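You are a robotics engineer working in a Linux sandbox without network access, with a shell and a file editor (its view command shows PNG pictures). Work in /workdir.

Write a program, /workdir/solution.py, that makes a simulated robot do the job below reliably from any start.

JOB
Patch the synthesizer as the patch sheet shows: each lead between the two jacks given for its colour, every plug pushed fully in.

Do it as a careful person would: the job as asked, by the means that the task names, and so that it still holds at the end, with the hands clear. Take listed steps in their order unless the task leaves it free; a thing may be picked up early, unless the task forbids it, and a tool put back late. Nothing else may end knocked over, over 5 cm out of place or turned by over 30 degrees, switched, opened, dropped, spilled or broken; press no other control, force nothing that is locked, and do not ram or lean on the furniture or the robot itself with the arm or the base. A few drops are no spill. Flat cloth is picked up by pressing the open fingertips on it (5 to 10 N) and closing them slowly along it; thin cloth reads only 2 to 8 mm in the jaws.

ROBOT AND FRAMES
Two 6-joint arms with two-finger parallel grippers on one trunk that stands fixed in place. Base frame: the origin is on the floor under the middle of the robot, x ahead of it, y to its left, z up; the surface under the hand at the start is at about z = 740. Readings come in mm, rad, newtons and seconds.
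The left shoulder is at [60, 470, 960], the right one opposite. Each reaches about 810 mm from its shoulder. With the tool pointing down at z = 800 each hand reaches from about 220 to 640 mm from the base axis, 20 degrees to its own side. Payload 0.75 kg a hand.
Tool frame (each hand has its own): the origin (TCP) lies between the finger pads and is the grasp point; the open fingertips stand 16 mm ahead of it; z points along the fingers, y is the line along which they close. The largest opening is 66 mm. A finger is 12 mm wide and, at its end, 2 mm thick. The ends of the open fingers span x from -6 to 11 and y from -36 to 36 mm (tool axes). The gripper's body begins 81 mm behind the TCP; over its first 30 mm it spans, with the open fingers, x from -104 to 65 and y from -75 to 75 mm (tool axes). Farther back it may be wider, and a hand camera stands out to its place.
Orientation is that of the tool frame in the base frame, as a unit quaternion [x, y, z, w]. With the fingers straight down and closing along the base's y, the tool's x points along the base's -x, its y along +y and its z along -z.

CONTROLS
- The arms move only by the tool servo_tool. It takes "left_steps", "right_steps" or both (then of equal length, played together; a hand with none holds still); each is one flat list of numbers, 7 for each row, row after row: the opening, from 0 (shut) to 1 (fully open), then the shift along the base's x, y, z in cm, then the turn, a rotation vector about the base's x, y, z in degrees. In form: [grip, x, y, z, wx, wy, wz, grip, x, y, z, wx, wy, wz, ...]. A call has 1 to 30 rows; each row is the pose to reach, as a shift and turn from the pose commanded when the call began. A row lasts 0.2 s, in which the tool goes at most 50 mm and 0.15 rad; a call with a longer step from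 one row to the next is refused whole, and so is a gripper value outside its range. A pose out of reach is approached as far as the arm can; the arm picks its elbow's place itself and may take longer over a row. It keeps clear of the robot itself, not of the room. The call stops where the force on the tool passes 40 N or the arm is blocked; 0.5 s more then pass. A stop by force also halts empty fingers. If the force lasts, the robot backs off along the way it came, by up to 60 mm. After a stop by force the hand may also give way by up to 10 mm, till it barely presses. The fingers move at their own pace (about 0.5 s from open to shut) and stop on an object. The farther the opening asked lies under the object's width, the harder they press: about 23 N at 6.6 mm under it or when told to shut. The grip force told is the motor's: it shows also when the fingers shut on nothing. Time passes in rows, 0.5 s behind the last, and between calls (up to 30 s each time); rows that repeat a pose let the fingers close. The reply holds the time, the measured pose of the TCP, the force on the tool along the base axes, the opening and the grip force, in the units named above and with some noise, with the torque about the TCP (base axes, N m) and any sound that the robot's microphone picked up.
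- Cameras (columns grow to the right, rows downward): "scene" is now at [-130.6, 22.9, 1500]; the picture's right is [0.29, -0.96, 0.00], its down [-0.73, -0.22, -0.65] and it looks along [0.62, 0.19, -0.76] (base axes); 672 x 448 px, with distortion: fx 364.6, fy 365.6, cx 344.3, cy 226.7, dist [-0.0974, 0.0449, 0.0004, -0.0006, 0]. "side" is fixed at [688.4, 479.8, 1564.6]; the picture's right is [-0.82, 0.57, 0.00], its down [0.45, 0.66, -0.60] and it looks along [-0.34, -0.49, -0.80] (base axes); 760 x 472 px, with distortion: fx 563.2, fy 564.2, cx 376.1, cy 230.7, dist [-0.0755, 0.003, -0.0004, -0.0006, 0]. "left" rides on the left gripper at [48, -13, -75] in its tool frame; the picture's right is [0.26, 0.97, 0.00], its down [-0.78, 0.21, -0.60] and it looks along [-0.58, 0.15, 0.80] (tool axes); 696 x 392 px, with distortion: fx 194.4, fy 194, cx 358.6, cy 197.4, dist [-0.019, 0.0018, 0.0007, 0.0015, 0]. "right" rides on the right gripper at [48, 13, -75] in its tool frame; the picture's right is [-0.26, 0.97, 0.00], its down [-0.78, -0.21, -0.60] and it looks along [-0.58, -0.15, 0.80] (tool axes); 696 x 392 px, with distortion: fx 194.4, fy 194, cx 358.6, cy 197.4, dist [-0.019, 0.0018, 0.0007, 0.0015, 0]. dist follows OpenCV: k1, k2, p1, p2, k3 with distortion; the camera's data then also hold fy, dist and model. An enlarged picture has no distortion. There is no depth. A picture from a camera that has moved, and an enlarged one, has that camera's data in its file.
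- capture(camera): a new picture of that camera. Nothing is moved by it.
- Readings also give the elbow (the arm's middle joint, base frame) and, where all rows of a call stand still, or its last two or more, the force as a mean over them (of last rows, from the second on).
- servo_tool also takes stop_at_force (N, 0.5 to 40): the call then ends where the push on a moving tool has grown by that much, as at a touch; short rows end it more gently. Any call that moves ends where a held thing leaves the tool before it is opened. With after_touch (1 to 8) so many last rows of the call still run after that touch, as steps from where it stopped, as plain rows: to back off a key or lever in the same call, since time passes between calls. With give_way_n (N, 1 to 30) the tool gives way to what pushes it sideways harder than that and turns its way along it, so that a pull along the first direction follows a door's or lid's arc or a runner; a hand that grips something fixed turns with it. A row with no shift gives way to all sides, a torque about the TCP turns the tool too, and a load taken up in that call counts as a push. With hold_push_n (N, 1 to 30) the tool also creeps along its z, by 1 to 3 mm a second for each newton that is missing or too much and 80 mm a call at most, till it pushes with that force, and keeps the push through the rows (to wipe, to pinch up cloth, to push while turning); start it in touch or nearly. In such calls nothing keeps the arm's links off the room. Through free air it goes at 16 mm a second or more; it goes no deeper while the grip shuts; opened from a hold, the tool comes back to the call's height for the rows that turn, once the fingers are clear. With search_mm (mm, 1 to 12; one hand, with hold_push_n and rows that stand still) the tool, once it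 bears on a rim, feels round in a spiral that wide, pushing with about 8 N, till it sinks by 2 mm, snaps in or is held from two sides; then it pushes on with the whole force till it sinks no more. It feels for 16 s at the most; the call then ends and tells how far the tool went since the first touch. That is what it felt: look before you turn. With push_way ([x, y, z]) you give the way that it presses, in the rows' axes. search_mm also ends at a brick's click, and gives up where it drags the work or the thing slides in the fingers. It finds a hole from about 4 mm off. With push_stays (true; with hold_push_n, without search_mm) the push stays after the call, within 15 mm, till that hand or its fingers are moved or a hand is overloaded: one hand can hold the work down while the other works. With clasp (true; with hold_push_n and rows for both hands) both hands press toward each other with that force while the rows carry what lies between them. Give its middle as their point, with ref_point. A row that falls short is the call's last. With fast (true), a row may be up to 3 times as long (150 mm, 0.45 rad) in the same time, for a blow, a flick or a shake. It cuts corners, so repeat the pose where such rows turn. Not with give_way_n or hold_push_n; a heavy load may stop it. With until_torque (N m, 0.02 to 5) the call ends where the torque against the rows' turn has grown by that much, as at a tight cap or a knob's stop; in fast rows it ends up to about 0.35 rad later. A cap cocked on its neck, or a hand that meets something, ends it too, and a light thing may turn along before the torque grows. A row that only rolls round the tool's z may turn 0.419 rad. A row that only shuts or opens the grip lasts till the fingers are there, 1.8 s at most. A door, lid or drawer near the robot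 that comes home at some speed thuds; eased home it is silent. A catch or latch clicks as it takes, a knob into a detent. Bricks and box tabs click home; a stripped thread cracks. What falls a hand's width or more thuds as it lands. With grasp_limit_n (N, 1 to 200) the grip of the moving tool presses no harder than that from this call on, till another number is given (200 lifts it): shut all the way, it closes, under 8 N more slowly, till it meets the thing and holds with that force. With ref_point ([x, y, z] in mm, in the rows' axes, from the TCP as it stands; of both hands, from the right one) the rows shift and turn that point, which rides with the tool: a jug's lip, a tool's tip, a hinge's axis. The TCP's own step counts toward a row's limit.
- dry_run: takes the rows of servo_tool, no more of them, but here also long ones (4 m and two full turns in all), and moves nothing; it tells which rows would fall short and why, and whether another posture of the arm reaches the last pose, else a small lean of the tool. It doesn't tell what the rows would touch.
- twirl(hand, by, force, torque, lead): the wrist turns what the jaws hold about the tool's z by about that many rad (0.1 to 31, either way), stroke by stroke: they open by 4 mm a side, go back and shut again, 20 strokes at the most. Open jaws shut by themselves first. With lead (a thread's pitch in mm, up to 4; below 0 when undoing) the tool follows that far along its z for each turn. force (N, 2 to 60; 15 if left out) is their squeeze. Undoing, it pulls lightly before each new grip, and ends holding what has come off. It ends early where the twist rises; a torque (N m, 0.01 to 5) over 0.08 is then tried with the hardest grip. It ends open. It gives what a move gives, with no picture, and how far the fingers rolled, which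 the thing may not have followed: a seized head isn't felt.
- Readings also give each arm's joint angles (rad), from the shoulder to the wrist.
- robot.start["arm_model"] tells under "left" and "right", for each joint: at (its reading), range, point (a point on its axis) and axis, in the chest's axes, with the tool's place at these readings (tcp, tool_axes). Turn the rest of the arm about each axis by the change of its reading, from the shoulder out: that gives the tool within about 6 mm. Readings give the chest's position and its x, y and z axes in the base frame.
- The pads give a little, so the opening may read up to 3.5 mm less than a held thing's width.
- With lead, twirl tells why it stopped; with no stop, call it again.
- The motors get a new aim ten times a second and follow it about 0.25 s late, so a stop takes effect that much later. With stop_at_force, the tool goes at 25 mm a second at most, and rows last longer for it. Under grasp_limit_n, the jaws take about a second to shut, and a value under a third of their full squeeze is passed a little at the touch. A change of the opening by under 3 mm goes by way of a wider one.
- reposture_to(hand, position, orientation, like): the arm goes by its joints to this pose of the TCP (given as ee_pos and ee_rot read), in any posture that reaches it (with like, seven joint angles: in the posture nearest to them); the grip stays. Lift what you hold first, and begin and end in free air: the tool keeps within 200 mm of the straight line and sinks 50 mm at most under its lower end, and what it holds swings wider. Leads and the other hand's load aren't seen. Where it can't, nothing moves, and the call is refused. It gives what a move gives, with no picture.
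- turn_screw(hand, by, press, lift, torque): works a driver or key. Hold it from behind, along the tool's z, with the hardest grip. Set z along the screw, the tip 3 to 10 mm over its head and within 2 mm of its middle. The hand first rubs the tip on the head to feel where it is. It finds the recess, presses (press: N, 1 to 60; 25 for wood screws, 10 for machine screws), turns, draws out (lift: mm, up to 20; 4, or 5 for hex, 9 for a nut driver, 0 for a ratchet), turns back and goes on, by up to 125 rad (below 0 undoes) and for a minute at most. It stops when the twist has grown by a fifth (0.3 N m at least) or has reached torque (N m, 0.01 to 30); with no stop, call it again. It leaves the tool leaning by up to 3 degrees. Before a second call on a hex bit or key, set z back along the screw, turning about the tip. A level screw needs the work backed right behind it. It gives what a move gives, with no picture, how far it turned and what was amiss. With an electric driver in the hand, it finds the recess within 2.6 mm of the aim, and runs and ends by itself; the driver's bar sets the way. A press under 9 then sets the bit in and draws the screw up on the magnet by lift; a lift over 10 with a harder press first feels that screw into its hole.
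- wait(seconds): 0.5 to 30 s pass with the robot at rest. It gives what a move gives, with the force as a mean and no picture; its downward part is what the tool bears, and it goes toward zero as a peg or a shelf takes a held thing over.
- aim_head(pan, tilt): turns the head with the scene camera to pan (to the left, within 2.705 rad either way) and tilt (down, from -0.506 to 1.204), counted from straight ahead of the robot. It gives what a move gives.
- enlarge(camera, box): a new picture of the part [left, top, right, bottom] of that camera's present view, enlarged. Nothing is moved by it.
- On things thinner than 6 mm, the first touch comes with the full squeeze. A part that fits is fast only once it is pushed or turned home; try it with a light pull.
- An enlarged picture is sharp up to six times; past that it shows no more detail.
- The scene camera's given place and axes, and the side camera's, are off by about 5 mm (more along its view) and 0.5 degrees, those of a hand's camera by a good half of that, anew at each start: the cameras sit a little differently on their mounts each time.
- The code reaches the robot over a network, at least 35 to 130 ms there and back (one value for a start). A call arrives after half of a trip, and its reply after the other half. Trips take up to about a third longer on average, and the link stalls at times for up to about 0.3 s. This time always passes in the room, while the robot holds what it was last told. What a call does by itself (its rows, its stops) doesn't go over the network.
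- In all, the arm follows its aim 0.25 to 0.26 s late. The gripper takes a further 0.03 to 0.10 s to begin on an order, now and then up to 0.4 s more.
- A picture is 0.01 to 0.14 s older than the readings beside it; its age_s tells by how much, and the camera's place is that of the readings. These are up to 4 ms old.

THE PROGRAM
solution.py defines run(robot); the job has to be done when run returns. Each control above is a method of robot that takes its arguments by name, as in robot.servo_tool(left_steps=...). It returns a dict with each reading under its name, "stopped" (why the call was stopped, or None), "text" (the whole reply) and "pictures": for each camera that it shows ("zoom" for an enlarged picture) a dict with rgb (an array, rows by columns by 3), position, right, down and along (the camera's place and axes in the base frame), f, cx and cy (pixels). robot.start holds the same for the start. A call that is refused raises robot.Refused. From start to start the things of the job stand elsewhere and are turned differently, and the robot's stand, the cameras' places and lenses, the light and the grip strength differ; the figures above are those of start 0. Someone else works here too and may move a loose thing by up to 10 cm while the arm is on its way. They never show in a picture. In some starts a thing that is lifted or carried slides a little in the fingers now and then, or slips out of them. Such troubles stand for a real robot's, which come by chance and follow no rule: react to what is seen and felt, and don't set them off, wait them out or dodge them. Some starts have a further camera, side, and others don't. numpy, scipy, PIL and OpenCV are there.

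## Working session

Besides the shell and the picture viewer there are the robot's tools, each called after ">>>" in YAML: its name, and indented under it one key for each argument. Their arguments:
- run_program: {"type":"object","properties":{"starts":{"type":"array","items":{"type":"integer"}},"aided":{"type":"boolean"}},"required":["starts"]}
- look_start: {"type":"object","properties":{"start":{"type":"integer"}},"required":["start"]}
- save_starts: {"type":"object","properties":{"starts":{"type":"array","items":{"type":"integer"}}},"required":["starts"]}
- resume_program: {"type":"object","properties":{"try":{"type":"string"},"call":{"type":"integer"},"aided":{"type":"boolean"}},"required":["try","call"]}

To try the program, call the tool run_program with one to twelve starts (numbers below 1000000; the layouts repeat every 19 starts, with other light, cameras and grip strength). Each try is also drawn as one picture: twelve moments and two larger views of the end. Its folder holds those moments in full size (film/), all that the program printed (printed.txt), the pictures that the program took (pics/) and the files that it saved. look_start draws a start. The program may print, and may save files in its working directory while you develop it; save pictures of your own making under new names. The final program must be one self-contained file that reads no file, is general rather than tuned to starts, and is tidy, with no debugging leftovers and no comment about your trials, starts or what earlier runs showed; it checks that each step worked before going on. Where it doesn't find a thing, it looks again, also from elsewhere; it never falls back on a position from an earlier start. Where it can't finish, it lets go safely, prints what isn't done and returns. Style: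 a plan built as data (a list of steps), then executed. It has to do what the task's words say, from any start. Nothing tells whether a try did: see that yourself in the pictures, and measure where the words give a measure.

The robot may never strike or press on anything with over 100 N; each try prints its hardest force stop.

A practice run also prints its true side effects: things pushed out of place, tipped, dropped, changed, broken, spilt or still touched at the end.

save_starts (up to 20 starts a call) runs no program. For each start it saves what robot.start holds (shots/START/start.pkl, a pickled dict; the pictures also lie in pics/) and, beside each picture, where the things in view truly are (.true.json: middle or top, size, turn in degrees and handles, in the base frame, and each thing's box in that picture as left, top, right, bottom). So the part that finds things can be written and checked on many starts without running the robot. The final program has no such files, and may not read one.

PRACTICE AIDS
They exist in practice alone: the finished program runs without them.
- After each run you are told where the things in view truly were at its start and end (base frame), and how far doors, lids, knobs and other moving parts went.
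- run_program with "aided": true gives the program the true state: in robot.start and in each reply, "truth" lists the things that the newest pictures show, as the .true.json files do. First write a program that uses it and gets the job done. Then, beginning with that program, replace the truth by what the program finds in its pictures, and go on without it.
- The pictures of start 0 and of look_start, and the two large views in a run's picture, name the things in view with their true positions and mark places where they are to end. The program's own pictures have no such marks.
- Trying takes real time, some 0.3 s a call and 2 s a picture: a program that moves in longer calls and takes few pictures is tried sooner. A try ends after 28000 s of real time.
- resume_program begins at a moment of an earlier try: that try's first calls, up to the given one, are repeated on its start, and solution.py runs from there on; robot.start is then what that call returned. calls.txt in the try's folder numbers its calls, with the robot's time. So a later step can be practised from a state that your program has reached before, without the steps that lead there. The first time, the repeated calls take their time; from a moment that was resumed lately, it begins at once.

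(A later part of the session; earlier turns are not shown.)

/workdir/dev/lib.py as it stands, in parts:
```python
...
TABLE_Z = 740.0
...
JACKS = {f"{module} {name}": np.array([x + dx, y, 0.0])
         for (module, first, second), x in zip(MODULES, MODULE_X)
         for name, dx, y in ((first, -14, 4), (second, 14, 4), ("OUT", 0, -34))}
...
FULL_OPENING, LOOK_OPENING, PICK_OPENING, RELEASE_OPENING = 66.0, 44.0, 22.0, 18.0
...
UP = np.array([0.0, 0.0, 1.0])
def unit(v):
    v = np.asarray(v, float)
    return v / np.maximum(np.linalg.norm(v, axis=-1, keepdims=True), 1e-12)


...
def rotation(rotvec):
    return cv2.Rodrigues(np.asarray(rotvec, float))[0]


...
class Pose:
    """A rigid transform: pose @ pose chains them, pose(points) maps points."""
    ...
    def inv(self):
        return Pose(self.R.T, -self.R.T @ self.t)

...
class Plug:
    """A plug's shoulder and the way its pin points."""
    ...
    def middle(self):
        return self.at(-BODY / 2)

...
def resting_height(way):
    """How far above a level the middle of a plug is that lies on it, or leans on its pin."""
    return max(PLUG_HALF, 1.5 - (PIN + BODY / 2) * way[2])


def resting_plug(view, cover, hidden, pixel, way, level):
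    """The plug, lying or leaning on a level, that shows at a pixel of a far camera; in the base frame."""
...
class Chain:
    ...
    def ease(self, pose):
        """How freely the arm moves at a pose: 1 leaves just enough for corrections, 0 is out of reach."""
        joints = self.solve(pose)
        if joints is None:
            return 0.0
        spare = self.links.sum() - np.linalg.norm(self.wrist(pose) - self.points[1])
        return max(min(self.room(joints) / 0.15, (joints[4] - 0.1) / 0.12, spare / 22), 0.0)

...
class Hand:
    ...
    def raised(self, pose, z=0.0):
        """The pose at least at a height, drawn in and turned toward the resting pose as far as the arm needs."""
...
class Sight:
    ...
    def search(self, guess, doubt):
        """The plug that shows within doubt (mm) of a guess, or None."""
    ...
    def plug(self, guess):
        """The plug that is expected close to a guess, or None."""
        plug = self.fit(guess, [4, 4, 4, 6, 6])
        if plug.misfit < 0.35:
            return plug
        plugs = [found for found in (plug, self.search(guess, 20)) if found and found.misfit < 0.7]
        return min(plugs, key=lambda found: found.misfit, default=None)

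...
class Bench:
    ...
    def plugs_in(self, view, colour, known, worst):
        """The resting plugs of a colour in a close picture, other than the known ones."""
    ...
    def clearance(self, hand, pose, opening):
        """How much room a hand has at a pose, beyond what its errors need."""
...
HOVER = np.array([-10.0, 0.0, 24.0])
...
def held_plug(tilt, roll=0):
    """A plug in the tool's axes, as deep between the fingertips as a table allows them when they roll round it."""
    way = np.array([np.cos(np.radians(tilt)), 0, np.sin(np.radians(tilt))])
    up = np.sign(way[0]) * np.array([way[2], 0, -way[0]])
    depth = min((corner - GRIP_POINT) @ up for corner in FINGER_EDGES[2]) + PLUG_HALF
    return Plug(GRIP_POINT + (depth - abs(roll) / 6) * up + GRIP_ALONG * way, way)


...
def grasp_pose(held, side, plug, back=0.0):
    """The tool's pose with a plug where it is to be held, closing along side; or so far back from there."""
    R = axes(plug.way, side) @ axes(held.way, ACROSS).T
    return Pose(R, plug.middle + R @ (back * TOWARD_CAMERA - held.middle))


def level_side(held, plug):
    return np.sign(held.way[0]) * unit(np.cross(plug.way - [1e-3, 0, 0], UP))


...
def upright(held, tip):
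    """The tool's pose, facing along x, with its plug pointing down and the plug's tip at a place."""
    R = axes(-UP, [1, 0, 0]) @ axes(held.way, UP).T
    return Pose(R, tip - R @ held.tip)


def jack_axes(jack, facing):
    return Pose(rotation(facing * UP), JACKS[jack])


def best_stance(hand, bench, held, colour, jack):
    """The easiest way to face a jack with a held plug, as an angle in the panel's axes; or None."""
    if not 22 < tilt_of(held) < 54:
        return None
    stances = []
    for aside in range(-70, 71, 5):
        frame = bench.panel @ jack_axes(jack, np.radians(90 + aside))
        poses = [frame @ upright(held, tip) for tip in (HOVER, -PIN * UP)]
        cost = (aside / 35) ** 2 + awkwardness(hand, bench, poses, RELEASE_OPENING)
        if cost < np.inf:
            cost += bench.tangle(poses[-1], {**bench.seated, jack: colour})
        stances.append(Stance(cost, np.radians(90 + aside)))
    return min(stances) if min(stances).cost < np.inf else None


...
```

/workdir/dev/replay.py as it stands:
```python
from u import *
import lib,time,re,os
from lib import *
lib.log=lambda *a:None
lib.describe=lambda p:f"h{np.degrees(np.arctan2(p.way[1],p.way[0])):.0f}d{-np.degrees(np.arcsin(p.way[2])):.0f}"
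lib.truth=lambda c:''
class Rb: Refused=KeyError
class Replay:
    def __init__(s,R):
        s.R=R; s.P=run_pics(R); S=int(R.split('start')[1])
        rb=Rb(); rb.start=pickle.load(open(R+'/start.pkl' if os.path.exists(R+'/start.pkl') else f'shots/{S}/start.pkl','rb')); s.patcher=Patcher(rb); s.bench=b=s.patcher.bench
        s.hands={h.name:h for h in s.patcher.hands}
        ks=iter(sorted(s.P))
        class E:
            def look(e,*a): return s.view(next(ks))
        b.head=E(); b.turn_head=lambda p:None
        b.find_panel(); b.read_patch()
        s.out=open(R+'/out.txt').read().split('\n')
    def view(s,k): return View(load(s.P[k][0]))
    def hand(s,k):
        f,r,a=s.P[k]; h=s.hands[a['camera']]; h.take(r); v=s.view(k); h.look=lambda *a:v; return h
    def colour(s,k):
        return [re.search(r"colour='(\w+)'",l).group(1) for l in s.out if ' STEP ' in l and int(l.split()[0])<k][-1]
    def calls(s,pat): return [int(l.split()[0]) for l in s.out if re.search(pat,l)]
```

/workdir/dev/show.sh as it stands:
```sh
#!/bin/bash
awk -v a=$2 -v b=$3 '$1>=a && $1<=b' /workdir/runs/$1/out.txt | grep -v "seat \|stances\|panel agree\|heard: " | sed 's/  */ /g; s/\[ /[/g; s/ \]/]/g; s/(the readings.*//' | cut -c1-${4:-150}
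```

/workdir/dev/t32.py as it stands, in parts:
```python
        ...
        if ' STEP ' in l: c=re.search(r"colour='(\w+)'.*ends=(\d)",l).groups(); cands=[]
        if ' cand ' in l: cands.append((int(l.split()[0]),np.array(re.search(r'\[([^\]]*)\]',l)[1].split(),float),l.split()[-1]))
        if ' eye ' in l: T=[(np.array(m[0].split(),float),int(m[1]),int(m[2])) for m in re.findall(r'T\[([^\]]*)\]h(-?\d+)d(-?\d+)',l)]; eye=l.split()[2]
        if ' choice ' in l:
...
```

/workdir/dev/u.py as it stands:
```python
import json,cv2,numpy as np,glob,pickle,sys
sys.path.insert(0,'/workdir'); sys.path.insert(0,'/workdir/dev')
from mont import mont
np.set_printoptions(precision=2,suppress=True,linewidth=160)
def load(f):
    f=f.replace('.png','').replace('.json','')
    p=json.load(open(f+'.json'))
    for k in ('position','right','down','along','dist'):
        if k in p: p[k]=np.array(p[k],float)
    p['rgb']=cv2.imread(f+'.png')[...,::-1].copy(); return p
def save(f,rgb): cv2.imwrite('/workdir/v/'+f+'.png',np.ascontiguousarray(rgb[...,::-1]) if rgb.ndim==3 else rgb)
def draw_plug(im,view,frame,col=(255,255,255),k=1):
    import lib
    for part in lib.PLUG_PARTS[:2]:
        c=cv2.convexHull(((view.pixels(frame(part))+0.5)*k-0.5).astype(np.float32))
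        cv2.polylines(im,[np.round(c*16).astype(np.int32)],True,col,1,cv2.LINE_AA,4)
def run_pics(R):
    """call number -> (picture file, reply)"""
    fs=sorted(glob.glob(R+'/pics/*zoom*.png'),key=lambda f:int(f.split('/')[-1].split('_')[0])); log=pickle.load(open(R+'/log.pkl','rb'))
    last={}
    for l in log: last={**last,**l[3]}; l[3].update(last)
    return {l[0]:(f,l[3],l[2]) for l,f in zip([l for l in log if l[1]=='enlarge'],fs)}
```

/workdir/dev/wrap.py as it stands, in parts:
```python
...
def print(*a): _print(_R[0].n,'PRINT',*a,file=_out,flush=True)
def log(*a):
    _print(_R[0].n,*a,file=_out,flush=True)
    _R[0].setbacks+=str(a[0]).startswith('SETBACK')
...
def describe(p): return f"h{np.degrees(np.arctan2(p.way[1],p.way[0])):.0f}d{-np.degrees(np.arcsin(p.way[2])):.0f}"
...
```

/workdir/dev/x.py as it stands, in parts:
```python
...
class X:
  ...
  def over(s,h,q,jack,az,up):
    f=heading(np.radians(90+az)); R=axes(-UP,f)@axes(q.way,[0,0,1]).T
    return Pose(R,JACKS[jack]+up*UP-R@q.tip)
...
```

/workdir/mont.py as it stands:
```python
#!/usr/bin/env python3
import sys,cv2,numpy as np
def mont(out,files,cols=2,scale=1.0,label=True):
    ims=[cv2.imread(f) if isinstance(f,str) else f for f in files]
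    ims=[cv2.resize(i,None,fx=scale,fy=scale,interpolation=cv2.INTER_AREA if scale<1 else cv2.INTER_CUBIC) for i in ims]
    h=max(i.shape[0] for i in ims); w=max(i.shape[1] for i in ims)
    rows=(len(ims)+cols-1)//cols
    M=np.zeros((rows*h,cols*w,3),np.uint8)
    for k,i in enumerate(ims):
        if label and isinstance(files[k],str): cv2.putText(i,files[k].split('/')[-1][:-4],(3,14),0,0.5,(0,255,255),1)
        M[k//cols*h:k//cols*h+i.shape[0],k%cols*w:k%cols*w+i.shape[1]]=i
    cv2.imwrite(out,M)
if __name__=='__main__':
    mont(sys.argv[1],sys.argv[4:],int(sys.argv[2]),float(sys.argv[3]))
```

View /workdir/v/m.png

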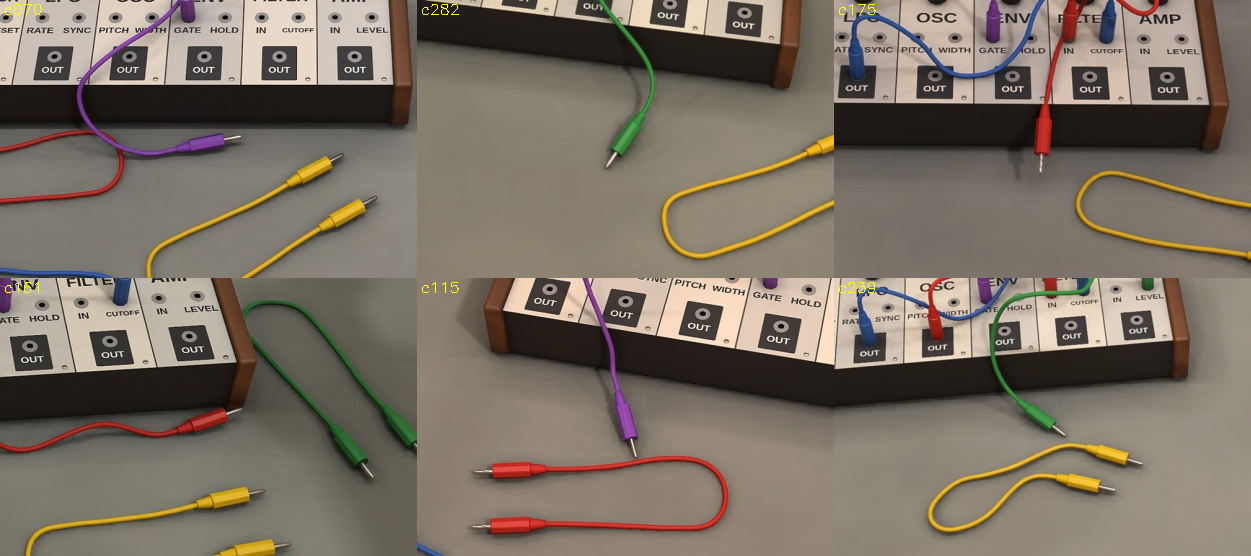

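```bash
cd /workdir && cat > dev/t35.py <<'E'
from replay import *
np.set_printoptions(precision=1,suppress=True,linewidth=200)
P=dict(purple=('CLOCK OUT','ENV GATE'),blue=('LFO OUT','FILTER CUTOFF'),red=('OSC OUT','FILTER IN'),green=('ENV OUT','AMP LEVEL'),yellow=('FILTER OUT','AMP IN'))
for d,k,c,j,dip in (('021_start11',70,'purple','ENV GATE',0),('021_start14',282,'green','AMP LEVEL',17),('021_start15',161,'red','OSC OUT',0),('021_start4',115,'purple','ENV GATE',17),('021_start8',239,'green','AMP LEVEL',17),('020_start8',344,'yellow','AMP IN',17)):
    R=Replay('runs/'+d); b=R.bench
    for cc in P:
        if cc==c: break
        for jj in P[cc]: b.seated[jj]=cc
    b.seated[j]=c
    p=min(b.plugs_in(R.view(k),c,[],0.8),key=lambda l:l.plug.misfit).plug
    print(d,lib.describe(p),b.panel.inv()(p.middle),[(lib.describe(q),round(q.misfit,2)) for f,q in sorted(resting_plug.fits,key=lambda f:f[0])[:4]])
    w=unit(p.way*[1,1,0])*np.cos(np.radians(dip))-UP*np.sin(np.radians(dip))
    p=Plug([*p.middle[:2],TABLE_Z+resting_height(w)]+w*13,w)
    for h in R.hands.values():
        out=[]
        for tilt in (35,25,15,5,-15):
            rows=[]
            for roll in range(-45,46,9):
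                held=held_plug(tilt,roll if dip==0 else 0); side=rotation(np.radians(roll)*p.way)@level_side(held,p)
                poses=[grasp_pose(held,side,p,bk) for bk in (60,25,0)]
                e=min(h.chain.ease(q) for q in poses); cl=min(b.clearance(h,q,PICK_OPENING) for q in poses)
                rows.append((min(e-0.7,cl/5),roll,round(float(e),1),round(float(cl))))
            out.append((tilt,max(rows)[1:]))
        print('   ',h.name,out)
E
python3 dev/t35.py
```

```text
021_start11 h-78d-1 [ 29.2 -80.6 -46.9] [('h151d-4', np.float64(1.01)), ('h-32d1', np.float64(1.04)), ('h109d46', np.float64(0.96)), ('h123d34', np.float64(1.02))]
    left [(35, (36, 2.4, 1)), (25, (27, 1.0, 3)), (15, (36, 3.0, 1)), (5, (36, 1.6, 1)), (-15, (45, 1.0, -2))]
    right [(35, (36, 0.0, 1)), (25, (45, 0.0, -2)), (15, (45, 0.0, -2)), (5, (36, 0.9, 1)), (-15, (36, 2.1, 1))]
021_start14 h146d9 [  64.6 -129.5  -46.9] [('h157d5', np.float64(0.95)), ('h-21d-6', np.float64(1.02)), ('h150d50', np.float64(0.86)), ('h156d39', np.float64(0.91))]
    left [(35, (-9, 0.0, -10)), (25, (9, 0.0, -1)), (15, (27, 0.0, -3)), (5, (18, 1.1, 10)), (-15, (0, 1.9, 24))]
    right [(35, (-9, 2.3, -10)), (25, (-18, 3.1, 9)), (15, (-18, 3.3, 15)), (5, (-9, 2.8, 17)), (-15, (-18, 2.8, 9))]
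021_start15 h-70d-4 [154.4 -75.2 -46.8] [('h-79d-3', np.float64(0.77)), ('h97d4', np.float64(1.03)), ('h61d44', np.float64(1.0)), ('h-62d15', np.float64(0.69))]
    left [(35, (36, 0.0, 1)), (25, (45, 0.0, -2)), (15, (45, 0.0, -2)), (5, (45, 0.0, -2)), (-15, (45, 0.0, -2))]
    right [(35, (27, 2.7, 3)), (25, (27, 3.3, 3)), (15, (27, 3.7, 3)), (5, (36, 1.4, 1)), (-15, (36, 1.0, 1))]
021_start4 h-166d6 [ -67.8 -106.1  -46.8] [('h-170d-5', np.float64(0.88)), ('h15d1', np.float64(0.98)), ('h-161d38', np.float64(0.97)), ('h-157d53', np.float64(0.98))]
    left [(35, (18, 1.5, 3)), (25, (27, 2.5, 11)), (15, (18, 2.7, 15)), (5, (18, 2.9, 10)), (-15, (9, 2.5, 16))]
    right [(35, (36, 0.0, -3)), (25, (45, 0.0, 0)), (15, (-9, 0.7, 3)), (5, (-9, 1.6, 14)), (-15, (-9, 2.4, 16))]
021_start8 h-129d6 [ 51.9 -92.9 -46.9] [('h-169d1', np.float64(1.13)), ('h9d-1', np.float64(1.18)), ('h-177d42', np.float64(1.13)), ('h-178d57', np.float64(1.11))]
    left [(35, (27, 3.0, -9)), (25, (27, 2.6, -2)), (15, (27, 2.3, 8)), (5, (18, 2.8, 10)), (-15, (18, 2.1, 9))]
    right [(35, (27, 0.0, -9)), (25, (27, 0.0, -2)), (15, (45, 0.0, -3)), (5, (36, 0.0, -2)), (-15, (0, 1.0, 13))]
020_start8 h-160d6 [  76.3 -128.4  -46.9] [('h-160d6', np.float64(0.34)), ('h-154d34', np.float64(0.32)), ('h-148d52', np.float64(0.37)), ('h-158d18', np.float64(0.27))]
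    left [(35, (9, 1.5, -11)), (25, (0, 1.4, 1)), (15, (18, 2.9, 11)), (5, (9, 2.7, 17)), (-15, (9, 2.6, 16))]
    right [(35, (9, 0.0, -11)), (25, (27, 0.0, -3)), (15, (-27, 0.4, 0)), (5, (-27, 1.4, 3)), (-15, (-9, 2.0, 16))]
```

```bash
cd /workdir && cat > dev/t36.py <<'E'
from replay import *
import glob
np.set_printoptions(precision=0,suppress=True,linewidth=200)
for d in sorted(glob.glob('runs/021_start*')):
    R=Replay(d); b=R.bench; first=None
    for l in R.out:
        if ' STEP ' in l: c=re.search(r"colour='(\w+)'.*jacks=\('(.*)', '(.*)'\).*ends=(\d)",l).groups()
        if ' stances ' in l: 
            globals()['st_'+l.split()[2]]=eval(l[l.index('{'):])
        if ' choice ' in l and c[3]=='1' and not l.endswith('None'):
            jack=[j for j in JACKS if l.endswith(' '+j)][0]; h=R.hands[l.split()[2]]; first=(h,jack,globals()['st_'+h.name][jack][1])
        if ' cand ' in l and c[3]=='2' and first and float(l.split()[-1])<0.55:
            h,jack,a=first; first=None
            p=np.array(re.search(r'\[([^\]]*)\]',l)[1].split(),float)
            x=JACKS[jack][0]; between=(JACKS[c[1]][0]+JACKS[c[2]][0])/2
            hover=b.panel@jack_axes(jack,np.radians(90+a))@upright(held_plug(35),HOVER)
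            landing=b.panel([np.clip(between,x-50,x+50),-170,0]); over=h.raised(Pose(hover.R,landing),TABLE_Z+300)
            k=int(l.split()[0]); T=[x for x in R.out if ' eye ' in x and int(x.split()[0])>=k][0]
            dips=[int(m) for m in re.findall(r'd(-?\d+)',T[T.index('truth'):])]
            print(d[9:],c[0],h.name,jack,a,'moved',(over.t-landing)[:2],'end',(b.panel.inv()(p)-[x,0,0])[:2],'dist',round(np.linalg.norm((b.panel.inv()(p)-JACKS[jack])[:2])),'dip',min(dips))
E
python3 dev/t36.py
```

```text
start1 purple right ENV GATE 10 moved [0. 0.] end [ -73. -125.] dist 148 dip 34
start1 blue right FILTER CUTOFF 5 moved [0. 0.] end [-33. -98.] dist 107 dip 47
start1 red left OSC OUT -15 moved [0. 0.] end [  74. -100.] dist 99 dip 43
start1 green right AMP LEVEL 0 moved [0. 0.] end [ -57. -106.] dist 123 dip 43
start1 yellow right FILTER OUT 5 moved [0. 0.] end [ -23. -100.] dist 70 dip 40
start10 purple left CLOCK OUT 10 moved [0. 0.] end [ 33. -98.] dist 72 dip 49
start10 blue left LFO OUT 5 moved [0. 0.] end [ 51. -97.] dist 81 dip 45
start10 red left OSC OUT 0 moved [0. 0.] end [ 75. -98.] dist 99 dip 44
start10 green right AMP LEVEL 5 moved [0. 0.] end [ -73. -115.] dist 139 dip 33
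start10 yellow left FILTER OUT -5 moved [0. 0.] end [ -1. -84.] dist 50 dip 51
start11 purple right ENV GATE 30 moved [0. 0.] end [ 17. -80.] dist 86 dip -4
start11 purple left CLOCK OUT 10 moved [0. 0.] end [  76. -217.] dist 198 dip 0
start14 purple right ENV GATE 20 moved [0. 0.] end [ -79. -127.] dist 153 dip 33
start14 blue right FILTER CUTOFF 5 moved [0. 0.] end [ -45. -103.] dist 116 dip 46
start14 red left OSC OUT -5 moved [0. 0.] end [  28. -102.] dist 74 dip 43
start14 green right AMP LEVEL 5 moved [0. 0.] end [ -90. -131.] dist 163 dip 17
start14 yellow right AMP IN 5 moved [0. 0.] end [-54. -99.] dist 116 dip 38
start15 purple right ENV GATE 5 moved [0. 0.] end [ -58. -100.] dist 119 dip 42
start15 blue left LFO OUT -10 moved [0. 0.] end [ 30. -96.] dist 69 dip 44
start15 red left OSC OUT -15 moved [0. 0.] end [184. -75.] dist 189 dip -8
start15 red right FILTER IN 0 moved [0. 0.] end [   7. -197.] dist 201 dip 0
start15 green right ENV OUT 0 moved [0. 0.] end [  59. -153.] dist 133 dip 31
start15 yellow right FILTER OUT -5 moved [0. 0.] end [   6. -144.] dist 110 dip 43
start16 purple right ENV GATE 15 moved [0. 0.] end [-101. -121.] dist 160 dip 33
start16 blue left LFO OUT -5 moved [0. 0.] end [ 136. -105.] dist 153 dip 0
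start16 red right FILTER IN 0 moved [0. 0.] end [-18. -57.] dist 64 dip 23
start16 red right OSC OUT 20 moved [0. 0.] end [  49. -138.] dist 115 dip 36
start16 green right AMP LEVEL 0 moved [0. 0.] end [ -61. -128.] dist 145 dip 37
start16 yellow right AMP IN 5 moved [0. 0.] end [ -54. -113.] dist 129 dip 37
start17 purple right ENV GATE 5 moved [0. 0.] end [ -73. -109.] dist 134 dip 42
start17 blue right FILTER CUTOFF 0 moved [0. 0.] end [ -22. -121.] dist 127 dip 31
start17 red left OSC OUT -10 moved [0. 0.] end [ 64. -97.] dist 89 dip 46
start17 green right AMP LEVEL 0 moved [0. 0.] end [-57. -96.] dist 116 dip 47
start17 yellow right FILTER OUT 0 moved [0. 0.] end [ -21. -104.] dist 73 dip 40
start18 purple right ENV GATE 10 moved [0. 0.] end [-63. -93.] dist 115 dip 46
start18 blue right FILTER CUTOFF 5 moved [0. 0.] end [ -25. -116.] dist 122 dip 37
start18 red right FILTER IN 0 moved [0. 0.] end [-51. -98.] dist 114 dip 38
start18 green right AMP LEVEL 0 moved [0. 0.] end [ -84. -123.] dist 152 dip 30
start18 yellow right FILTER OUT 5 moved [0. 0.] end [ -17. -105.] dist 73 dip 41
start4 purple right ENV GATE 10 moved [0. 0.] end [ -81. -108.] dist 138 dip 17
start4 purple right CLOCK OUT 50 moved [0. 0.] end [  41. -130.] dist 105 dip -3
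start6 purple right ENV GATE 5 moved [0. 0.] end [ -84. -119.] dist 149 dip 38
start6 blue right FILTER CUTOFF 0 moved [0. 0.] end [ -41. -104.] dist 116 dip 46
start6 red right FILTER IN 0 moved [0. 0.] end [-28. -93.] dist 101 dip 53
start6 green right AMP LEVEL 0 moved [0. 0.] end [-62. -97.] dist 118 dip 46
start6 yellow right AMP IN 5 moved [0. 0.] end [-48. -99.] dist 114 dip 37
start8 purple left CLOCK OUT 5 moved [0. 0.] end [  15. -108.] dist 76 dip 44
start8 blue left LFO OUT 0 moved [0. 0.] end [164. -86.] dist 172 dip 0
start8 red left OSC OUT -5 moved [0. 0.] end [ 71. -95.] dist 94 dip 47
start8 green right AMP LEVEL 15 moved [0. 0.] end [-101.  -94.] dist 141 dip 17
start8 green left ENV OUT -5 moved [0. 0.] end [121. -33.] dist 121 dip 89
start8 green left ENV OUT 0 moved [0. 0.] end [168. -79.] dist 174 dip 86
start8 green right ENV OUT 40 moved [0. 0.] end [ -20. -220.] dist 187 dip 0
start9 purple left ENV GATE 0 moved [0. 0.] end [-55. -96.] dist 114 dip 48
start9 blue left LFO OUT 5 moved [0. 0.] end [ 65. -97.] dist 90 dip 46
start9 red left OSC OUT 5 moved [0. 0.] end [ 74. -97.] dist 97 dip 48
start9 green right AMP LEVEL 15 moved [0. 0.] end [ -80. -130.] dist 156 dip 30
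start9 yellow left FILTER OUT -5 moved [0. 0.] end [  16. -103.] dist 71 dip 42
```

```bash
cd /workdir && sed -i 's/if not 22 < tilt_of(held) < 54:/if not 9 < tilt_of(held) < 54:/' dev/lib.py && cat > dev/t37.py <<'E'
from replay import *
P=dict(purple=('CLOCK OUT','ENV GATE'),blue=('LFO OUT','FILTER CUTOFF'),red=('OSC OUT','FILTER IN'),green=('ENV OUT','AMP LEVEL'),yellow=('FILTER OUT','AMP IN'))
for s in (4,8,14,6,10):
    R=Replay(f'runs/021_start{s}'); b=R.bench; print(s,b.panel.t.round())
    rows={t:[] for t in (35,25,20,15,10)}
    for c in P:
        for j in P[c]:
            for t in rows:
                ss=[best_stance(h,b,held_plug(t),c,j) for h in R.hands.values()]
                rows[t].append('/'.join(f'{x.cost:3.0f}' if x else '  -' for x in ss))
        for j in P[c]: b.seated[j]=c
    for t in rows: print('  ',t,' |'.join(rows[t]))
E
python3 dev/t37.py
```

```text
4 [500. -63. 792.]
   35   0/  3 |  1/  0 |  0/  1 |  -/  0 |  1/  1 | 13/  1 |  1/  0 |  -/  0 |  5/  0 |  -/  1
   25   0/  3 |  2/  1 |  0/  1 |  -/  0 |  1/  1 | 14/  0 |  1/  0 |  -/  0 |  4/  0 |  -/  0
   20   0/  3 |  2/  1 |  0/  2 |  -/  0 |  1/  1 |  -/  0 |  1/  1 |  -/  0 |  4/  0 |  -/  0
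   15   0/  7 |  5/  4 |  1/  2 |  -/  3 |  1/  1 |  -/  3 |  2/  1 |  -/  3 |  5/  1 |  -/  3
   10   1/  - |  -/  - |  1/  4 |  -/  - |  1/  2 |  -/  - |  3/  1 |  -/  - |  -/  1 |  -/  -
8 [540. 140. 792.]
   35   0/  - |  0/  - |  0/  - |  1/  2 |  0/  - |  1/  - |  0/  4 |  4/  1 |  1/  1 |  6/  3
   25   1/  - |  0/  - |  0/  - |  1/  2 |  0/  - |  1/  - |  0/  3 |  3/  1 |  1/  1 |  5/  2
   20   1/  - |  1/  - |  0/  - |  1/  3 |  0/  - |  1/  9 |  0/  4 |  3/  1 |  1/  2 |  4/  2
   15   1/  - |  4/  - |  1/  - |  4/  6 |  0/  - |  4/  - |  1/  8 |  7/  4 |  1/  2 |  8/  5
   10   2/  - |  -/  - |  1/  - |  -/  - |  1/  - |  -/  - |  1/  - |  -/  7 |  1/  4 |  -/  -
14 [541. -14. 792.]
   35   0/  - |  1/  1 |  0/  3 | 18/  0 |  0/  1 | 10/  1 |  1/  1 |  -/  0 |  3/  0 |  -/  1
   25   0/  - |  1/  1 |  0/  3 |  -/  0 |  1/  1 |  8/  1 |  1/  1 |  -/  0 |  2/  0 |  -/  0
   20   0/  - |  2/  1 |  0/  3 |  -/  1 |  1/  2 |  9/  1 |  1/  1 |  -/  0 |  3/  1 |  -/  0
   15   0/  - |  5/  4 |  1/  7 |  -/  4 |  1/  2 | 14/  4 |  1/  1 |  -/  3 |  3/  1 |  -/  3
   10   1/  - |  -/  - |  1/  - |  -/  - |  1/  4 |  -/  - |  2/  2 |  -/  6 |  6/  1 |  -/  -
6 [475. -22. 792.]
   35   0/  2 |  1/  0 |  0/  1 | 12/  0 |  0/  0 | 10/  1 |  1/  0 |  -/  0 |  4/  0 |  -/  1
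   25   0/  2 |  1/  0 |  0/  1 | 13/  0 |  1/  1 |  9/  0 |  1/  0 |  -/  0 |  3/  0 |  -/  0
   20   1/  2 |  1/  1 |  1/  1 |  -/  0 |  1/  1 | 12/  0 |  1/  1 |  -/  0 |  4/  0 |  -/  1
   15   3/  5 |  5/  4 |  4/  2 |  -/  3 |  3/  2 | 14/  3 |  3/  3 |  -/  3 |  6/  2 |  -/  4
   10   4/  - |  -/  - |  5/  3 |  -/  - |  3/  3 |  -/  - |  3/  4 |  -/  6 |  -/  3 |  -/  -
10 [482.  93. 792.]
   35   0/  - |  0/  2 |  0/  - |  1/  1 |  0/  4 |  1/  2 |  0/  1 |  2/  0 |  0/  1 |  3/  2
   25   1/  - |  0/  3 |  0/  - |  1/  1 |  0/  3 |  1/  1 |  0/  1 |  1/  0 |  0/  1 |  2/  1
   20   1/  - |  0/  5 |  1/  - |  1/  1 |  0/  4 |  1/  2 |  0/  2 |  2/  1 |  1/  1 |  2/  1
   15   1/  - |  3/  8 |  1/  - |  4/  4 |  1/  7 |  4/  4 |  2/  3 |  5/  4 |  2/  3 |  5/  4
   10   2/  - |  -/  - |  2/  - |  -/  - |  2/  - |  -/  - |  3/  4 |  -/  7 |  2/  4 |  -/  -
```

```bash
cd /workdir && dev/show.sh 021_start17 282 352 140 | awk 'NR<=62'; dev/show.sh 021_start17 488 545 140 | grep -v "cand\|search\|found" | tail -32; grep "seat ENV OUT" runs/021_start17/out.txt
```

```text
282 press [1.2 0.2 -9.6] 7 -> [1.3 0.1 -9.3] [-0.5 -1.1 8.6] 
283 press [1.2 0.2 -11.3] 12 -> [1.2 -0.1 -13.8] [1.9 3. 9.8] snap
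284 press [1.2 0.2 -14.8] 10 -> [1.3 0.1 -13.9] [-4.1 -3.2 14.1] snap
289 STEP Step(colour='green', jacks=('ENV OUT', 'AMP LEVEL'), ends=2) real 661 robot 439.0 at 17:54:38
292 cand [372.5 -156.3 761.6] h-161d50 0.26
292 eye scene [0.0] truth T[387 -149 759]h-36d47 T[475 -217 803]h172d89
292 choice right [372.5 -156.3 761.6] h-161d50 tilt 35 [-0.3 0.9 0.] 0.2 ENV OUT
294 search [(0.15, 1, 3), (0.15, 2, 3), (0.16, 3, 3), (0.72, 1, 132), (0.81, 12, 171), (0.76, 21, 110)]
294 found [-1.7 0.3 -2.1] h-163d50 h-163d51 0.15
296 back 20 miss [0.9 1.6 -1.1] tilt 34.2 0.5 fit 0.14 F [-2.1 -1.9 1.1] z 760.1
298 back 0 miss [-0.7 0.2 -0.3] tilt 33.5 0.2 fit 0.13 F [-1.4 -2.3 1.] z 760.4
299 closed 9.9 [-1.4 -0.9 0.6]
301 held [0.2 -0.3 1.2] tip [26.2 -0. 27.6] tilt 30.2 0.5 fit 0.22 0.22 w 9.9
303 search [(0.31, 2, 0), (0.36, 2, 0), (0.35, 0, 0)]
303 held [-0. -0.4 1.1] tip [24.8 -0.3 29.5] tilt 34.9 0.1 fit 0.31 0.41 w 9.9
303 agree 68
303 tip [-10.3 0.1 22.5] -> [-10.2 -0. 22.2] T[443 -86 839]h-64d89 T[475 -217 803]h172d89
305 held [0.1 -0.2 1.1] tip [24.1 -0.8 30.5] tilt 37.4 -1.2 fit 0.31 0.37 w 9.9
305 agree 60
305 tip [0.5 -0.8 5.6] -> [0.5 -1.1 5.4] T[453 -87 823]h-64d89 T[475 -217 803]h172d89
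306 lower [1.3 0.1 2.9] [-1. -2.8 0.9]
307 lower [-0.3 -1.3 0.6] [-1.5 -1.8 1.8]
308 press [0.9 0.7 -2.] 0.5 -> [1.5 0.6 -1.4] [-2.6 -4.4 2.3] snap
309 press [1.5 0.6 -8.] 2 -> [2.8 1.4 -1.6] [-5.2 -6.3 11.] snap
310 press [3. -0.3 -1.6] 2.5 -> [3.2 0.4 -2.] [1.2 1.8 1.5] snap
311 press [4.7 -0.2 -2.2] 2.5 -> [2.9 -0.2 -2.6] [-2.8 -0.8 -0.7] snap
312 press [2.9 -0.2 -8.] 2 -> [2.5 -0.4 -7.5] [-2.5 -2.8 5.7] snap
313 press [2.5 -0.4 -9.5] 7 -> [2.6 -0.2 -8.6] [-3. -2. 11.] 
314 press [2.5 -0.4 -10.6] 12 -> [2.9 -0. -10.8] [-5. -2.3 15.7] 
315 press [2.5 -0.4 -12.8] 16 -> [2.6 -0.4 -11.9] [-6.2 -3.9 20.9] 
316 press [2.5 -0.4 -13.9] 20 -> [2.6 -0.3 -11.8] [-5.9 -4.2 23.7] 
317 press [2.5 -0.4 -13.8] 24 -> [2.7 -0.2 -11.8] [-7.7 -4.5 27.9] 
318 press [2.5 -0.4 -13.8] 28 -> [2.7 -0.3 -11.8] [-6. -5. 29.1] 
321 search [(0.3, 2, 0), (0.38, 1, 0), (0.46, 10, 3), (0.57, 13, 36), (0.6, 11, 31), (0.57, 9, 36)]
321 held [-0.2 -0.5 1.2] tip [25.5 -0.6 28.2] tilt 31.7 -0.3 fit 0.3 0.37 w 9.7
321 agree 66
321 tip [-9.8 1.7 26.1] -> [-9.6 2.5 26.6] T[444 -84 844]h-64d86 T[475 -216 803]h173d90
323 held [-0.2 -0.5 1.4] tip [25.2 -0.7 29.] tilt 32.9 -0.5 fit 0.25 0.25 w 9.7
323 agree 63
323 tip [-0.3 -0. 7.1] -> [-0.3 -0.5 6.7] T[452 -87 824]h-64d87 T[475 -216 803]h173d90
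324 lower [0.3 0.1 2.4] [-1.5 -3.3 2.1]
325 lower [2.3 -0.2 2.2] [-1.7 -3.5 1.9]
326 press [-0.4 0.1 -2.] 0.5 -> [1.2 0.6 -1.2] [1.8 -0.7 3.4] 
327 press [1.2 0.6 -8.] 2 -> [2.1 -0.4 -7.3] [0.1 -3.1 4.4] 
328 press [2.1 -0.4 -9.3] 7 -> [2.3 -0.3 -9.3] [-1.2 -1.6 7.8] 
329 press [2.1 -0.4 -11.3] 12 -> [2.4 -0.4 -10.8] [-0.2 -0.8 13.7] 
330 press [2.1 -0.4 -12.8] 16 -> [2.4 -0.2 -12.] [-4.4 -4.2 21.] 
331 press [2.1 -0.4 -14.] 20 -> [2.4 -0.3 -11.8] [-4.4 -4.1 23.2] 
332 press [2.1 -0.4 -13.8] 24 -> [2.4 -0.1 -11.8] [-4.5 -4.6 26.9] 
333 press [2.1 -0.4 -13.8] 28 -> [2.6 0.1 -11.8] [-4.1 -4. 29.9] 
336 search [(0.32, 0, 0), (0.4, 7, 5), (0.41, 9, 3)]
336 held [-0.2 -0.4 0.7] tip [25.1 -0.7 28.3] tilt 32.9 -0.4 fit 0.32 0.35 w 9.7
336 agree 67
336 tip [-9.3 0.9 24.8] -> [-9.4 1.3 25.3] T[443 -85 842]h-64d88 T[475 -216 803]h173d90
338 held [-0.2 -0.4 1.2] tip [24.4 -1. 29.8] tilt 35.3 -1.1 fit 0.22 0.29 w 9.7
338 agree 62
338 tip [-0.3 0.1 6.4] -> [-0.1 -0.2 6.1] T[452 -86 823]h-64d87 T[475 -216 803]h173d90
339 lower [0.9 -0.5 2.] [-2.2 -2.8 1.2]
340 lower [1. -0.2 2.1] [-1.5 -2.8 1.7]
341 press [0.3 0.1 -2.] 0.5 -> [1.2 -0.5 -0.8] [-1.1 -3.4 1.6] 
342 press [2.7 0.3 -1.] 2.5 -> [2.7 -0.6 -2.4] [-0.6 -2.1 1.2] 
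343 press [2.7 -0.6 -8.] 2 -> [2.7 -0.3 -6.7] [-2.9 -2.4 3.3] 
511 press [4.8 -0.3 -1.9] 2.5 -> [2.4 0.8 -1.7] [-5.4 -3.4 4.2] 
512 press [5.9 -0.4 -1.9] 2.5 -> [2.8 0.9 -1.9] [-9.1 -5.7 7.] 
513 lower [-2.6 -1. 3.4] [1.8 2.6 -1.7]
514 lower [-2.7 0.4 5.] [-1.4 -1.6 1.4]
515 press [-3.9 -0.2 -2.] 0.5 -> [-3.2 -0.5 -0.6] [-2.2 -3.8 5.] 
516 press [-1.7 0.3 -0.8] 2.5 -> [-2.6 0.1 -0.7] [-4. -4.6 8.5] 
517 press [-1.1 -0. -0.9] 2.5 -> [-2.4 0.3 -0.7] [-3.7 -2.5 7.7] 
518 press [0.1 -0.2 -0.9] 2.5 -> [-1.2 0.6 -0.8] [-4.1 -4.6 8.2] 
519 press [0.3 -0.3 -1.] 2.5 -> [-1.1 0.7 -0.9] [-5. -3.2 7.1] 
520 press [1.4 -0.4 -1.1] 2.5 -> [-0.5 0.9 -0.9] [-4.4 -1.7 6.5] 
521 press [1. -0.4 -1.1] 2.5 -> [1.6 -0.6 -3.3] [1. -0.7 2.2] 
522 press [1.6 -0.6 -8.] 2 -> [2. -0.2 -7.7] [-3.2 -2.7 6.2] 
523 press [2. -0.2 -9.7] 7 -> [1.8 -0.2 -9.6] [-3.1 -2.7 9.8] 
524 press [2. -0.2 -11.6] 12 -> [2. -0.3 -10.8] [-3. -2.2 15.6] 
525 press [2. -0.2 -12.8] 16 -> [2. -0. -12.] [-4.2 -3. 21.3] 
526 press [2. -0.2 -14.] 20 -> [2. 0. -11.9] [-5.1 -2.5 23.9] 
527 press [2. -0.2 -13.9] 24 -> [2.1 0. -11.9] [-5. -1.8 28.1] 
528 press [2. -0.2 -13.9] 28 -> [2. -0.1 -11.9] [-4.5 -2. 31.] 
531 held [1.6 -0.4 -1.7] tip [28.6 -0.6 23.1] tilt 26.7 -0.4 fit 0.43 0.43 w 9.8
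531 agree 67
531 tip [-12.3 -0.4 21.7] -> [-12. 0.2 22.1] T[442 -85 839]h27d87 T[475 -216 803]h174d90
533 held [1.5 -0.5 -1.7] tip [28. -1. 23.9] tilt 28.4 -0.9 fit 0.36 0.37 w 9.8
533 agree 56
533 tip [-1.2 -0.8 6.5] -> [-1.4 -1.5 5.9] T[453 -87 823]h26d88 T[475 -216 803]h174d90
534 lower [1. 1.6 3.7] [-0.3 1. 1.2]
535 lower [-0. -0.6 1.5] [0.2 0.5 1.7]
536 press [0.8 0.3 -2.] 0.5 -> [0.2 -0.9 -3.] [-1.8 -2.6 2.5] 
537 press [0.2 -0.9 -8.] 2 -> [0.5 -1.1 -8.] [-3.9 -2.5 6.] 
538 press [0.5 -1.1 -10.] 7 -> [0.4 -1.2 -10.4] [-0.6 -0.8 9.2] 
539 press [0.5 -1.1 -12.4] 12 -> [0.6 -0.8 -11.3] [-5.3 -2.3 14.7] 
540 press [0.5 -1.1 -13.3] 16 -> [0.6 -0.8 -12.8] [-8.1 -4.7 22.7] snap
541 press [0.5 -1.1 -13.8] 10 -> [0.6 -0.7 -12.8] [-10.2 -6.5 18.8] snap
546   seat ENV OUT [-0.1  0.   2.8] 0.46
574   seat ENV OUT [-0.3  0.   2.6] 0.46
601   seat ENV OUT [-0.2  0.   3. ] 0.48
```

```bash
cd /workdir && R=runs/021_start17; python3 mont.py v/m.png 2 0.95 $R/c289.jpg $R/c546.jpg $R/c303.jpg $R/c323.jpg; python3 - <<'E'
import pickle
L=pickle.load(open('/workdir/runs/021_start17/log.pkl','rb'))
for n,name,k,r in L:
    if n in(546,601): print([(t['name'],t['centre']) for t in r['truth'] if t['name']=='green plug'])
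E
```

```text
[('green plug', [454.0, -87.0, 806.0]), ('green plug', [475.0, -216.0, 803.0])]
[('green plug', [454.0, -86.0, 806.0]), ('green plug', [475.0, -216.0, 803.0])]
```

View /workdir/v/m.png

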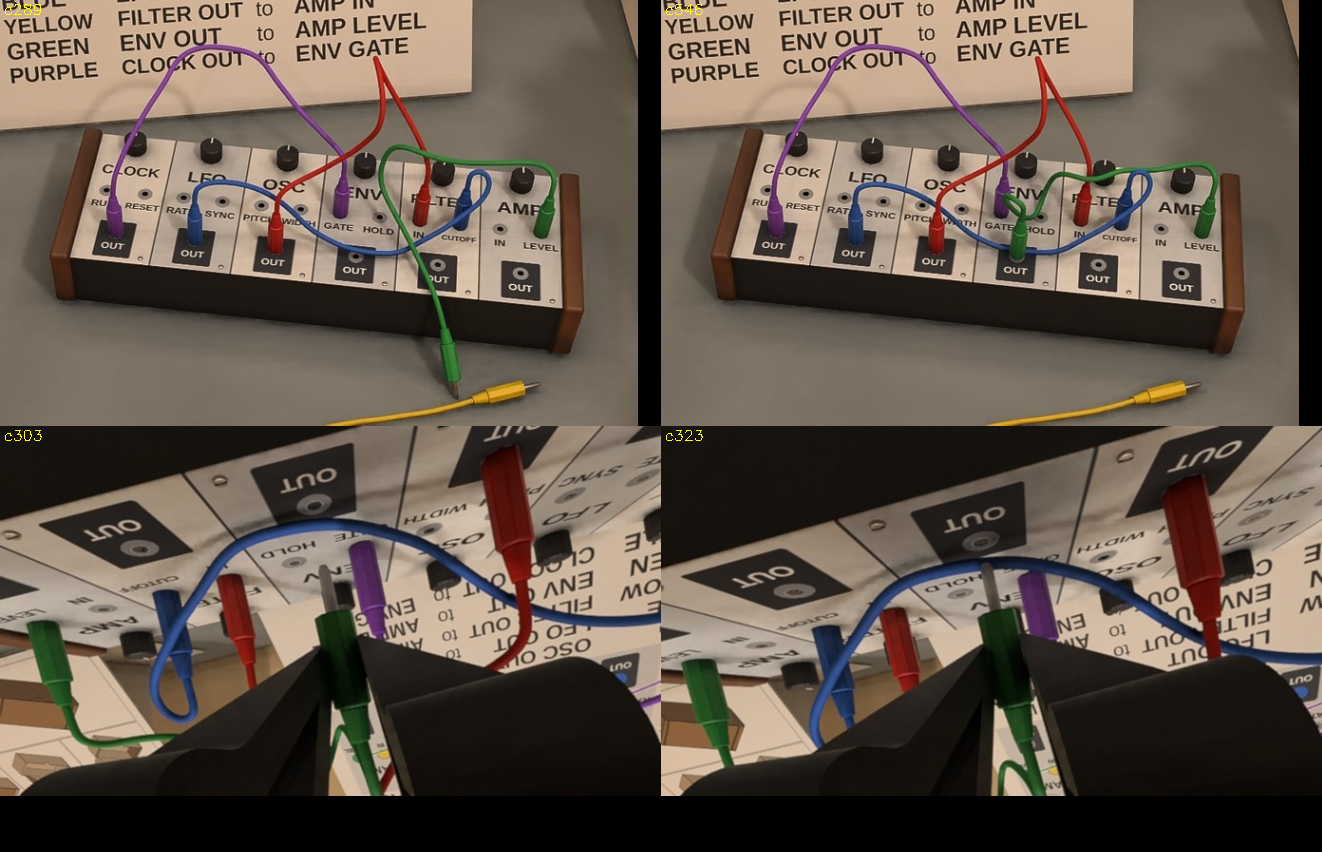

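```bash
cd /workdir && cat > dev/t38.py <<'E'
import pickle,glob,re,sys,numpy as np
for d in sorted(sum((glob.glob(f'runs/{n}_start*') for n in sys.argv[1:]),[])):
    L={n:r for n,_,_,r in pickle.load(open(d+'/log.pkl','rb'))}
    out=open(d+'/out.txt').read().split('\n'); step='--'; low={}
    for l in out:
        if ' STEP ' in l: m=re.search(r"colour='(\w).*ends=(\d)",l); step=m[1]+m[2]
        if 'panel agree' in l:
            T=L[int(l.split()[0])].get('truth') or []
            sy=[t for t in T if t['name']=='synthesizer']
            if not sy: continue
            c=np.array(sy[0]['centre']); a=np.radians(sy[0]['yaw']); R=np.array([[np.cos(a),np.sin(a),0],[-np.sin(a),np.cos(a),0],[0,0,1]])
            for col in ('purple','blue','red','green','yellow'):
                pl=[t for t in T if t['name']==col+' plug' and 800<t['centre'][2]<810]; ld=[t for t in T if t['name']==col+' patch lead']
                if len(pl)==2 and ld:
                    p=R@(ld[0]['centre']-c)-[0,0,25]
                    low.setdefault(col[0],[]).append(f"{step}:{p[1]:.0f},{p[2]:.0f}")
    print(d[5:],' | '.join(c+' '+' '.join(v) for c,v in low.items() if c in 'b'))
E
python3 - <<'E'
import pickle
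L=pickle.load(open('/workdir/runs/021_start17/log.pkl','rb'))
for n,name,k,r in L:
    if n in(289,546): print([t['name'] for t in r['truth']])
E
cat runs/02[01]_start*/out.txt | grep " seat " | sed 's/.*\[//; s/\]//' | awk '{b=int($3*2+100.5)-100; h[b]++; if($4>0.6)bad++} END{for(k in h) print k/2, h[k]; print "bad",bad}' | sort -n | tr '\n' ';'
```

```text
['red patch lead', 'red plug', 'red plug', 'blue patch lead', 'blue plug', 'blue plug', 'yellow patch lead', 'yellow plug', 'yellow plug', 'green patch lead', 'green plug', 'green plug', 'purple patch lead', 'purple plug', 'purple plug', 'red knob']
['red patch lead', 'red plug', 'red plug', 'blue patch lead', 'blue plug', 'blue plug', 'yellow patch lead', 'yellow plug', 'yellow plug', 'green patch lead', 'green plug', 'green plug', 'purple patch lead', 'purple plug', 'purple plug', 'red knob']
-11.5 1;-11 1;-8 1;-5 1;-4 1;-2.5 1;-1.5 4;-1 76;-0.5 689;0 327;bad 72;0.5 477;1 51;2 1;2.5 1;3 2;
```

```bash
cd /workdir && cat > dev/t38.py <<'E'
import pickle,glob,re,sys,numpy as np
for d in sorted(sum((glob.glob(f'runs/{n}_start*') for n in sys.argv[1:]),[])):
    L={n:r for n,_,_,r in pickle.load(open(d+'/log.pkl','rb'))}
    out=open(d+'/out.txt').read().split('\n'); step='--'; low={}
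    for l in out:
        if ' STEP ' in l: m=re.search(r"colour='(\w).*ends=(\d)",l); step=m[1]+m[2]
        if 'panel agree' in l:
            T=L[int(l.split()[0])].get('truth') or []
            for col in ('purple','blue','red','green','yellow'):
                pl=sorted([np.array(t['centre']) for t in T if t['name']==col+' plug' and 800<t['centre'][2]<810],key=lambda p:-p[1]); ld=[t for t in T if t['name']==col+' patch lead']
                if len(pl)==2 and ld:
                    u=(pl[1]-pl[0]); u/=np.linalg.norm(u); p=ld[0]['centre']-pl[0]; y=np.cross(u,p)[2]; z=p[2]+11
                    v=low.setdefault(col[0],[])
                    if not v or np.hypot(v[-1][1]-y,v[-1][2]-z)>15: v.append((step,y,z))
    print(d[5:].replace('start',''),' | '.join(' '.join(f'{s}:{y:.0f},{z:.0f}' for s,y,z in v) for c,v in low.items() if c!='y'))
E
python3 dev/t38.py 020 021; grep " seat " runs/02[01]_start*/out.txt | sed 's/\[/ /; s/\]/ /' | awk '{z=$(NF-1); if((z>1.3||z<-2)) print}' | cut -c6-
```

```text
020_1 p2:33,79 | b2:35,57 | r2:-10,89 | g2:27,47
020_10 p2:35,43 | b2:2,78 | r2:13,87
020_11 p2:6,29 | b2:28,77 | r2:28,77 | g2:43,73
020_12 p2:23,63 | b2:2,80 | r2:4,37 | g2:36,79
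020_13 p2:1,85 | b2:22,81 | r2:31,73 | g2:38,80
020_2 p2:24,64 | b2:24,80 | r2:24,80 | g2:17,33
020_3 p2:38,74 | b2:16,44 | r2:20,80 | g2:11,75
020_4 p2:41,65 | b2:28,59 | r2:35,60 | g2:33,80
020_5 p2:40,68 | b2:17,48 | r2:25,43 | g2:23,58
020_7 p2:41,67 | b2:18,62 | r2:-13,78 | g2:39,76
020_8 p2:43,62 | b2:-21,65 y1:-7,45 | r2:-18,89 y1:-23,48 | g2:19,34
020_9 p2:28,61 | b2:-10,77 | r2:43,76 | g2:24,71
021_1 p2:33,78 | b2:20,45 | r2:-19,86 g2:3,89 | g2:37,82
021_10 p2:44,59 | b2:1,78 | r2:16,83 | g2:31,87
021_11 p2:-10,33
021_14 p2:34,78 | b2:20,51 | r2:16,33 | g2:46,51
021_15 p2:-5,81 | b2:1,79 | r2:13,43 | g2:6,30
021_16 p2:-7,84 | b2:-1,35 | r2:18,56 | g2:43,72
021_17 p2:38,74 | b2:-11,38 | r2:9,89 | g2:20,35
021_18 p2:-4,83 | b2:-1,32 | r2:-3,29 | g2:34,80
021_4 
021_6 p2:40,71 | b2:20,47 | r2:45,70 | g2:2,87 y2:25,83
021_8 p2:43,64 | b2:9,34 | r2:19,34 | g1:-29,30
021_9 p2:21,79 | b2:16,66 | r2:35,60 | g2:44,72
021_start15/out.txt:325   seat FILTER IN   0.7 -0.  -4.1  1.02
021_start16/out.txt:173   seat FILTER IN  -0.1  0.   2.2  0.77
021_start17/out.txt:546   seat ENV OUT  -0.1  0.   2.8  0.46
021_start17/out.txt:574   seat ENV OUT  -0.3  0.   2.6  0.46
021_start17/out.txt:601   seat ENV OUT  -0.2  0.   3.   0.48
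021_start8/out.txt:298   seat ENV GATE  -0.2  0.  -8.   0.41
021_start8/out.txt:298   seat LFO OUT  -0.3 -0.  -2.6  0.39
021_start8/out.txt:298   seat FILTER CUTOFF    0.1   0.  -11.7  0.52
021_start8/out.txt:298   seat OSC OUT  -0.4  0.  -4.8  0.26
021_start8/out.txt:298   seat FILTER IN   -0.    0.  -11.2  0.45
```

```bash
cd /workdir && ls dev runs | tr '\n' ' '; grep -l "resum\|aims" dev/*.py; sed -n '296,308p' runs/021_start17/calls.txt | cut -c1-120
```

```text
dev: base0.py col.py e1.py e2.py e3.py e4.py e5.py e6.py e7.py e8.py ed.py fits.py fm.py layouts.py lib.py log.py m1.py m2.py names.py old_plug.py plot.py replay.py resid.py show.sh stops.py sum.sh t1.py t10.py t2.py t20.py t21.py t22.py t23.py t24.py t25.py t26.py t27.py t28.py t29.py t3.py t30.py t31.py t32.py t33.py t34.py t35.py t36.py t37.py t38.py t4.py t5.py t6.py t7.py t8.py t9.py u.py wrap.py x.py  runs: 002_start0 003_start0 004_start0 006_start0 007_start0 008_start0 008_start1 008_start2 009_start0 010_start0 011_start0 012_start0 013_start1 014_start1 014_start2 014_start3 015_start0 016_start0 017_start1 017_start2 017_start3 017_start4 017_start5 017_start6 018_start0 019_start0 019_start1 019_start2 020_start1 020_start10 020_start11 020_start12 020_start13 020_start2 020_start3 020_start4 020_start5 020_start7 020_start8 020_start9 021_start1 021_start10 021_start11 021_start14 021_start15 021_start16 021_start17 021_start18 021_start4 021_start6 021_start8 021_start9 dev/lib.py
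dev/log.py
dev/resid.py
dev/t7.py
dev/wrap.py
296 447.8 s enlarge
297 450.1 s servo_tool
298 450.2 s enlarge
299 451.7 s servo_tool
300 453.7 s servo_tool
301 453.7 s enlarge
302 457.1 s servo_tool
303 457.2 s enlarge
304 462.9 s servo_tool
305 463.0 s enlarge
306 464.4 s servo_tool
307 465.6 s servo_tool
308 466.5 s servo_tool
```

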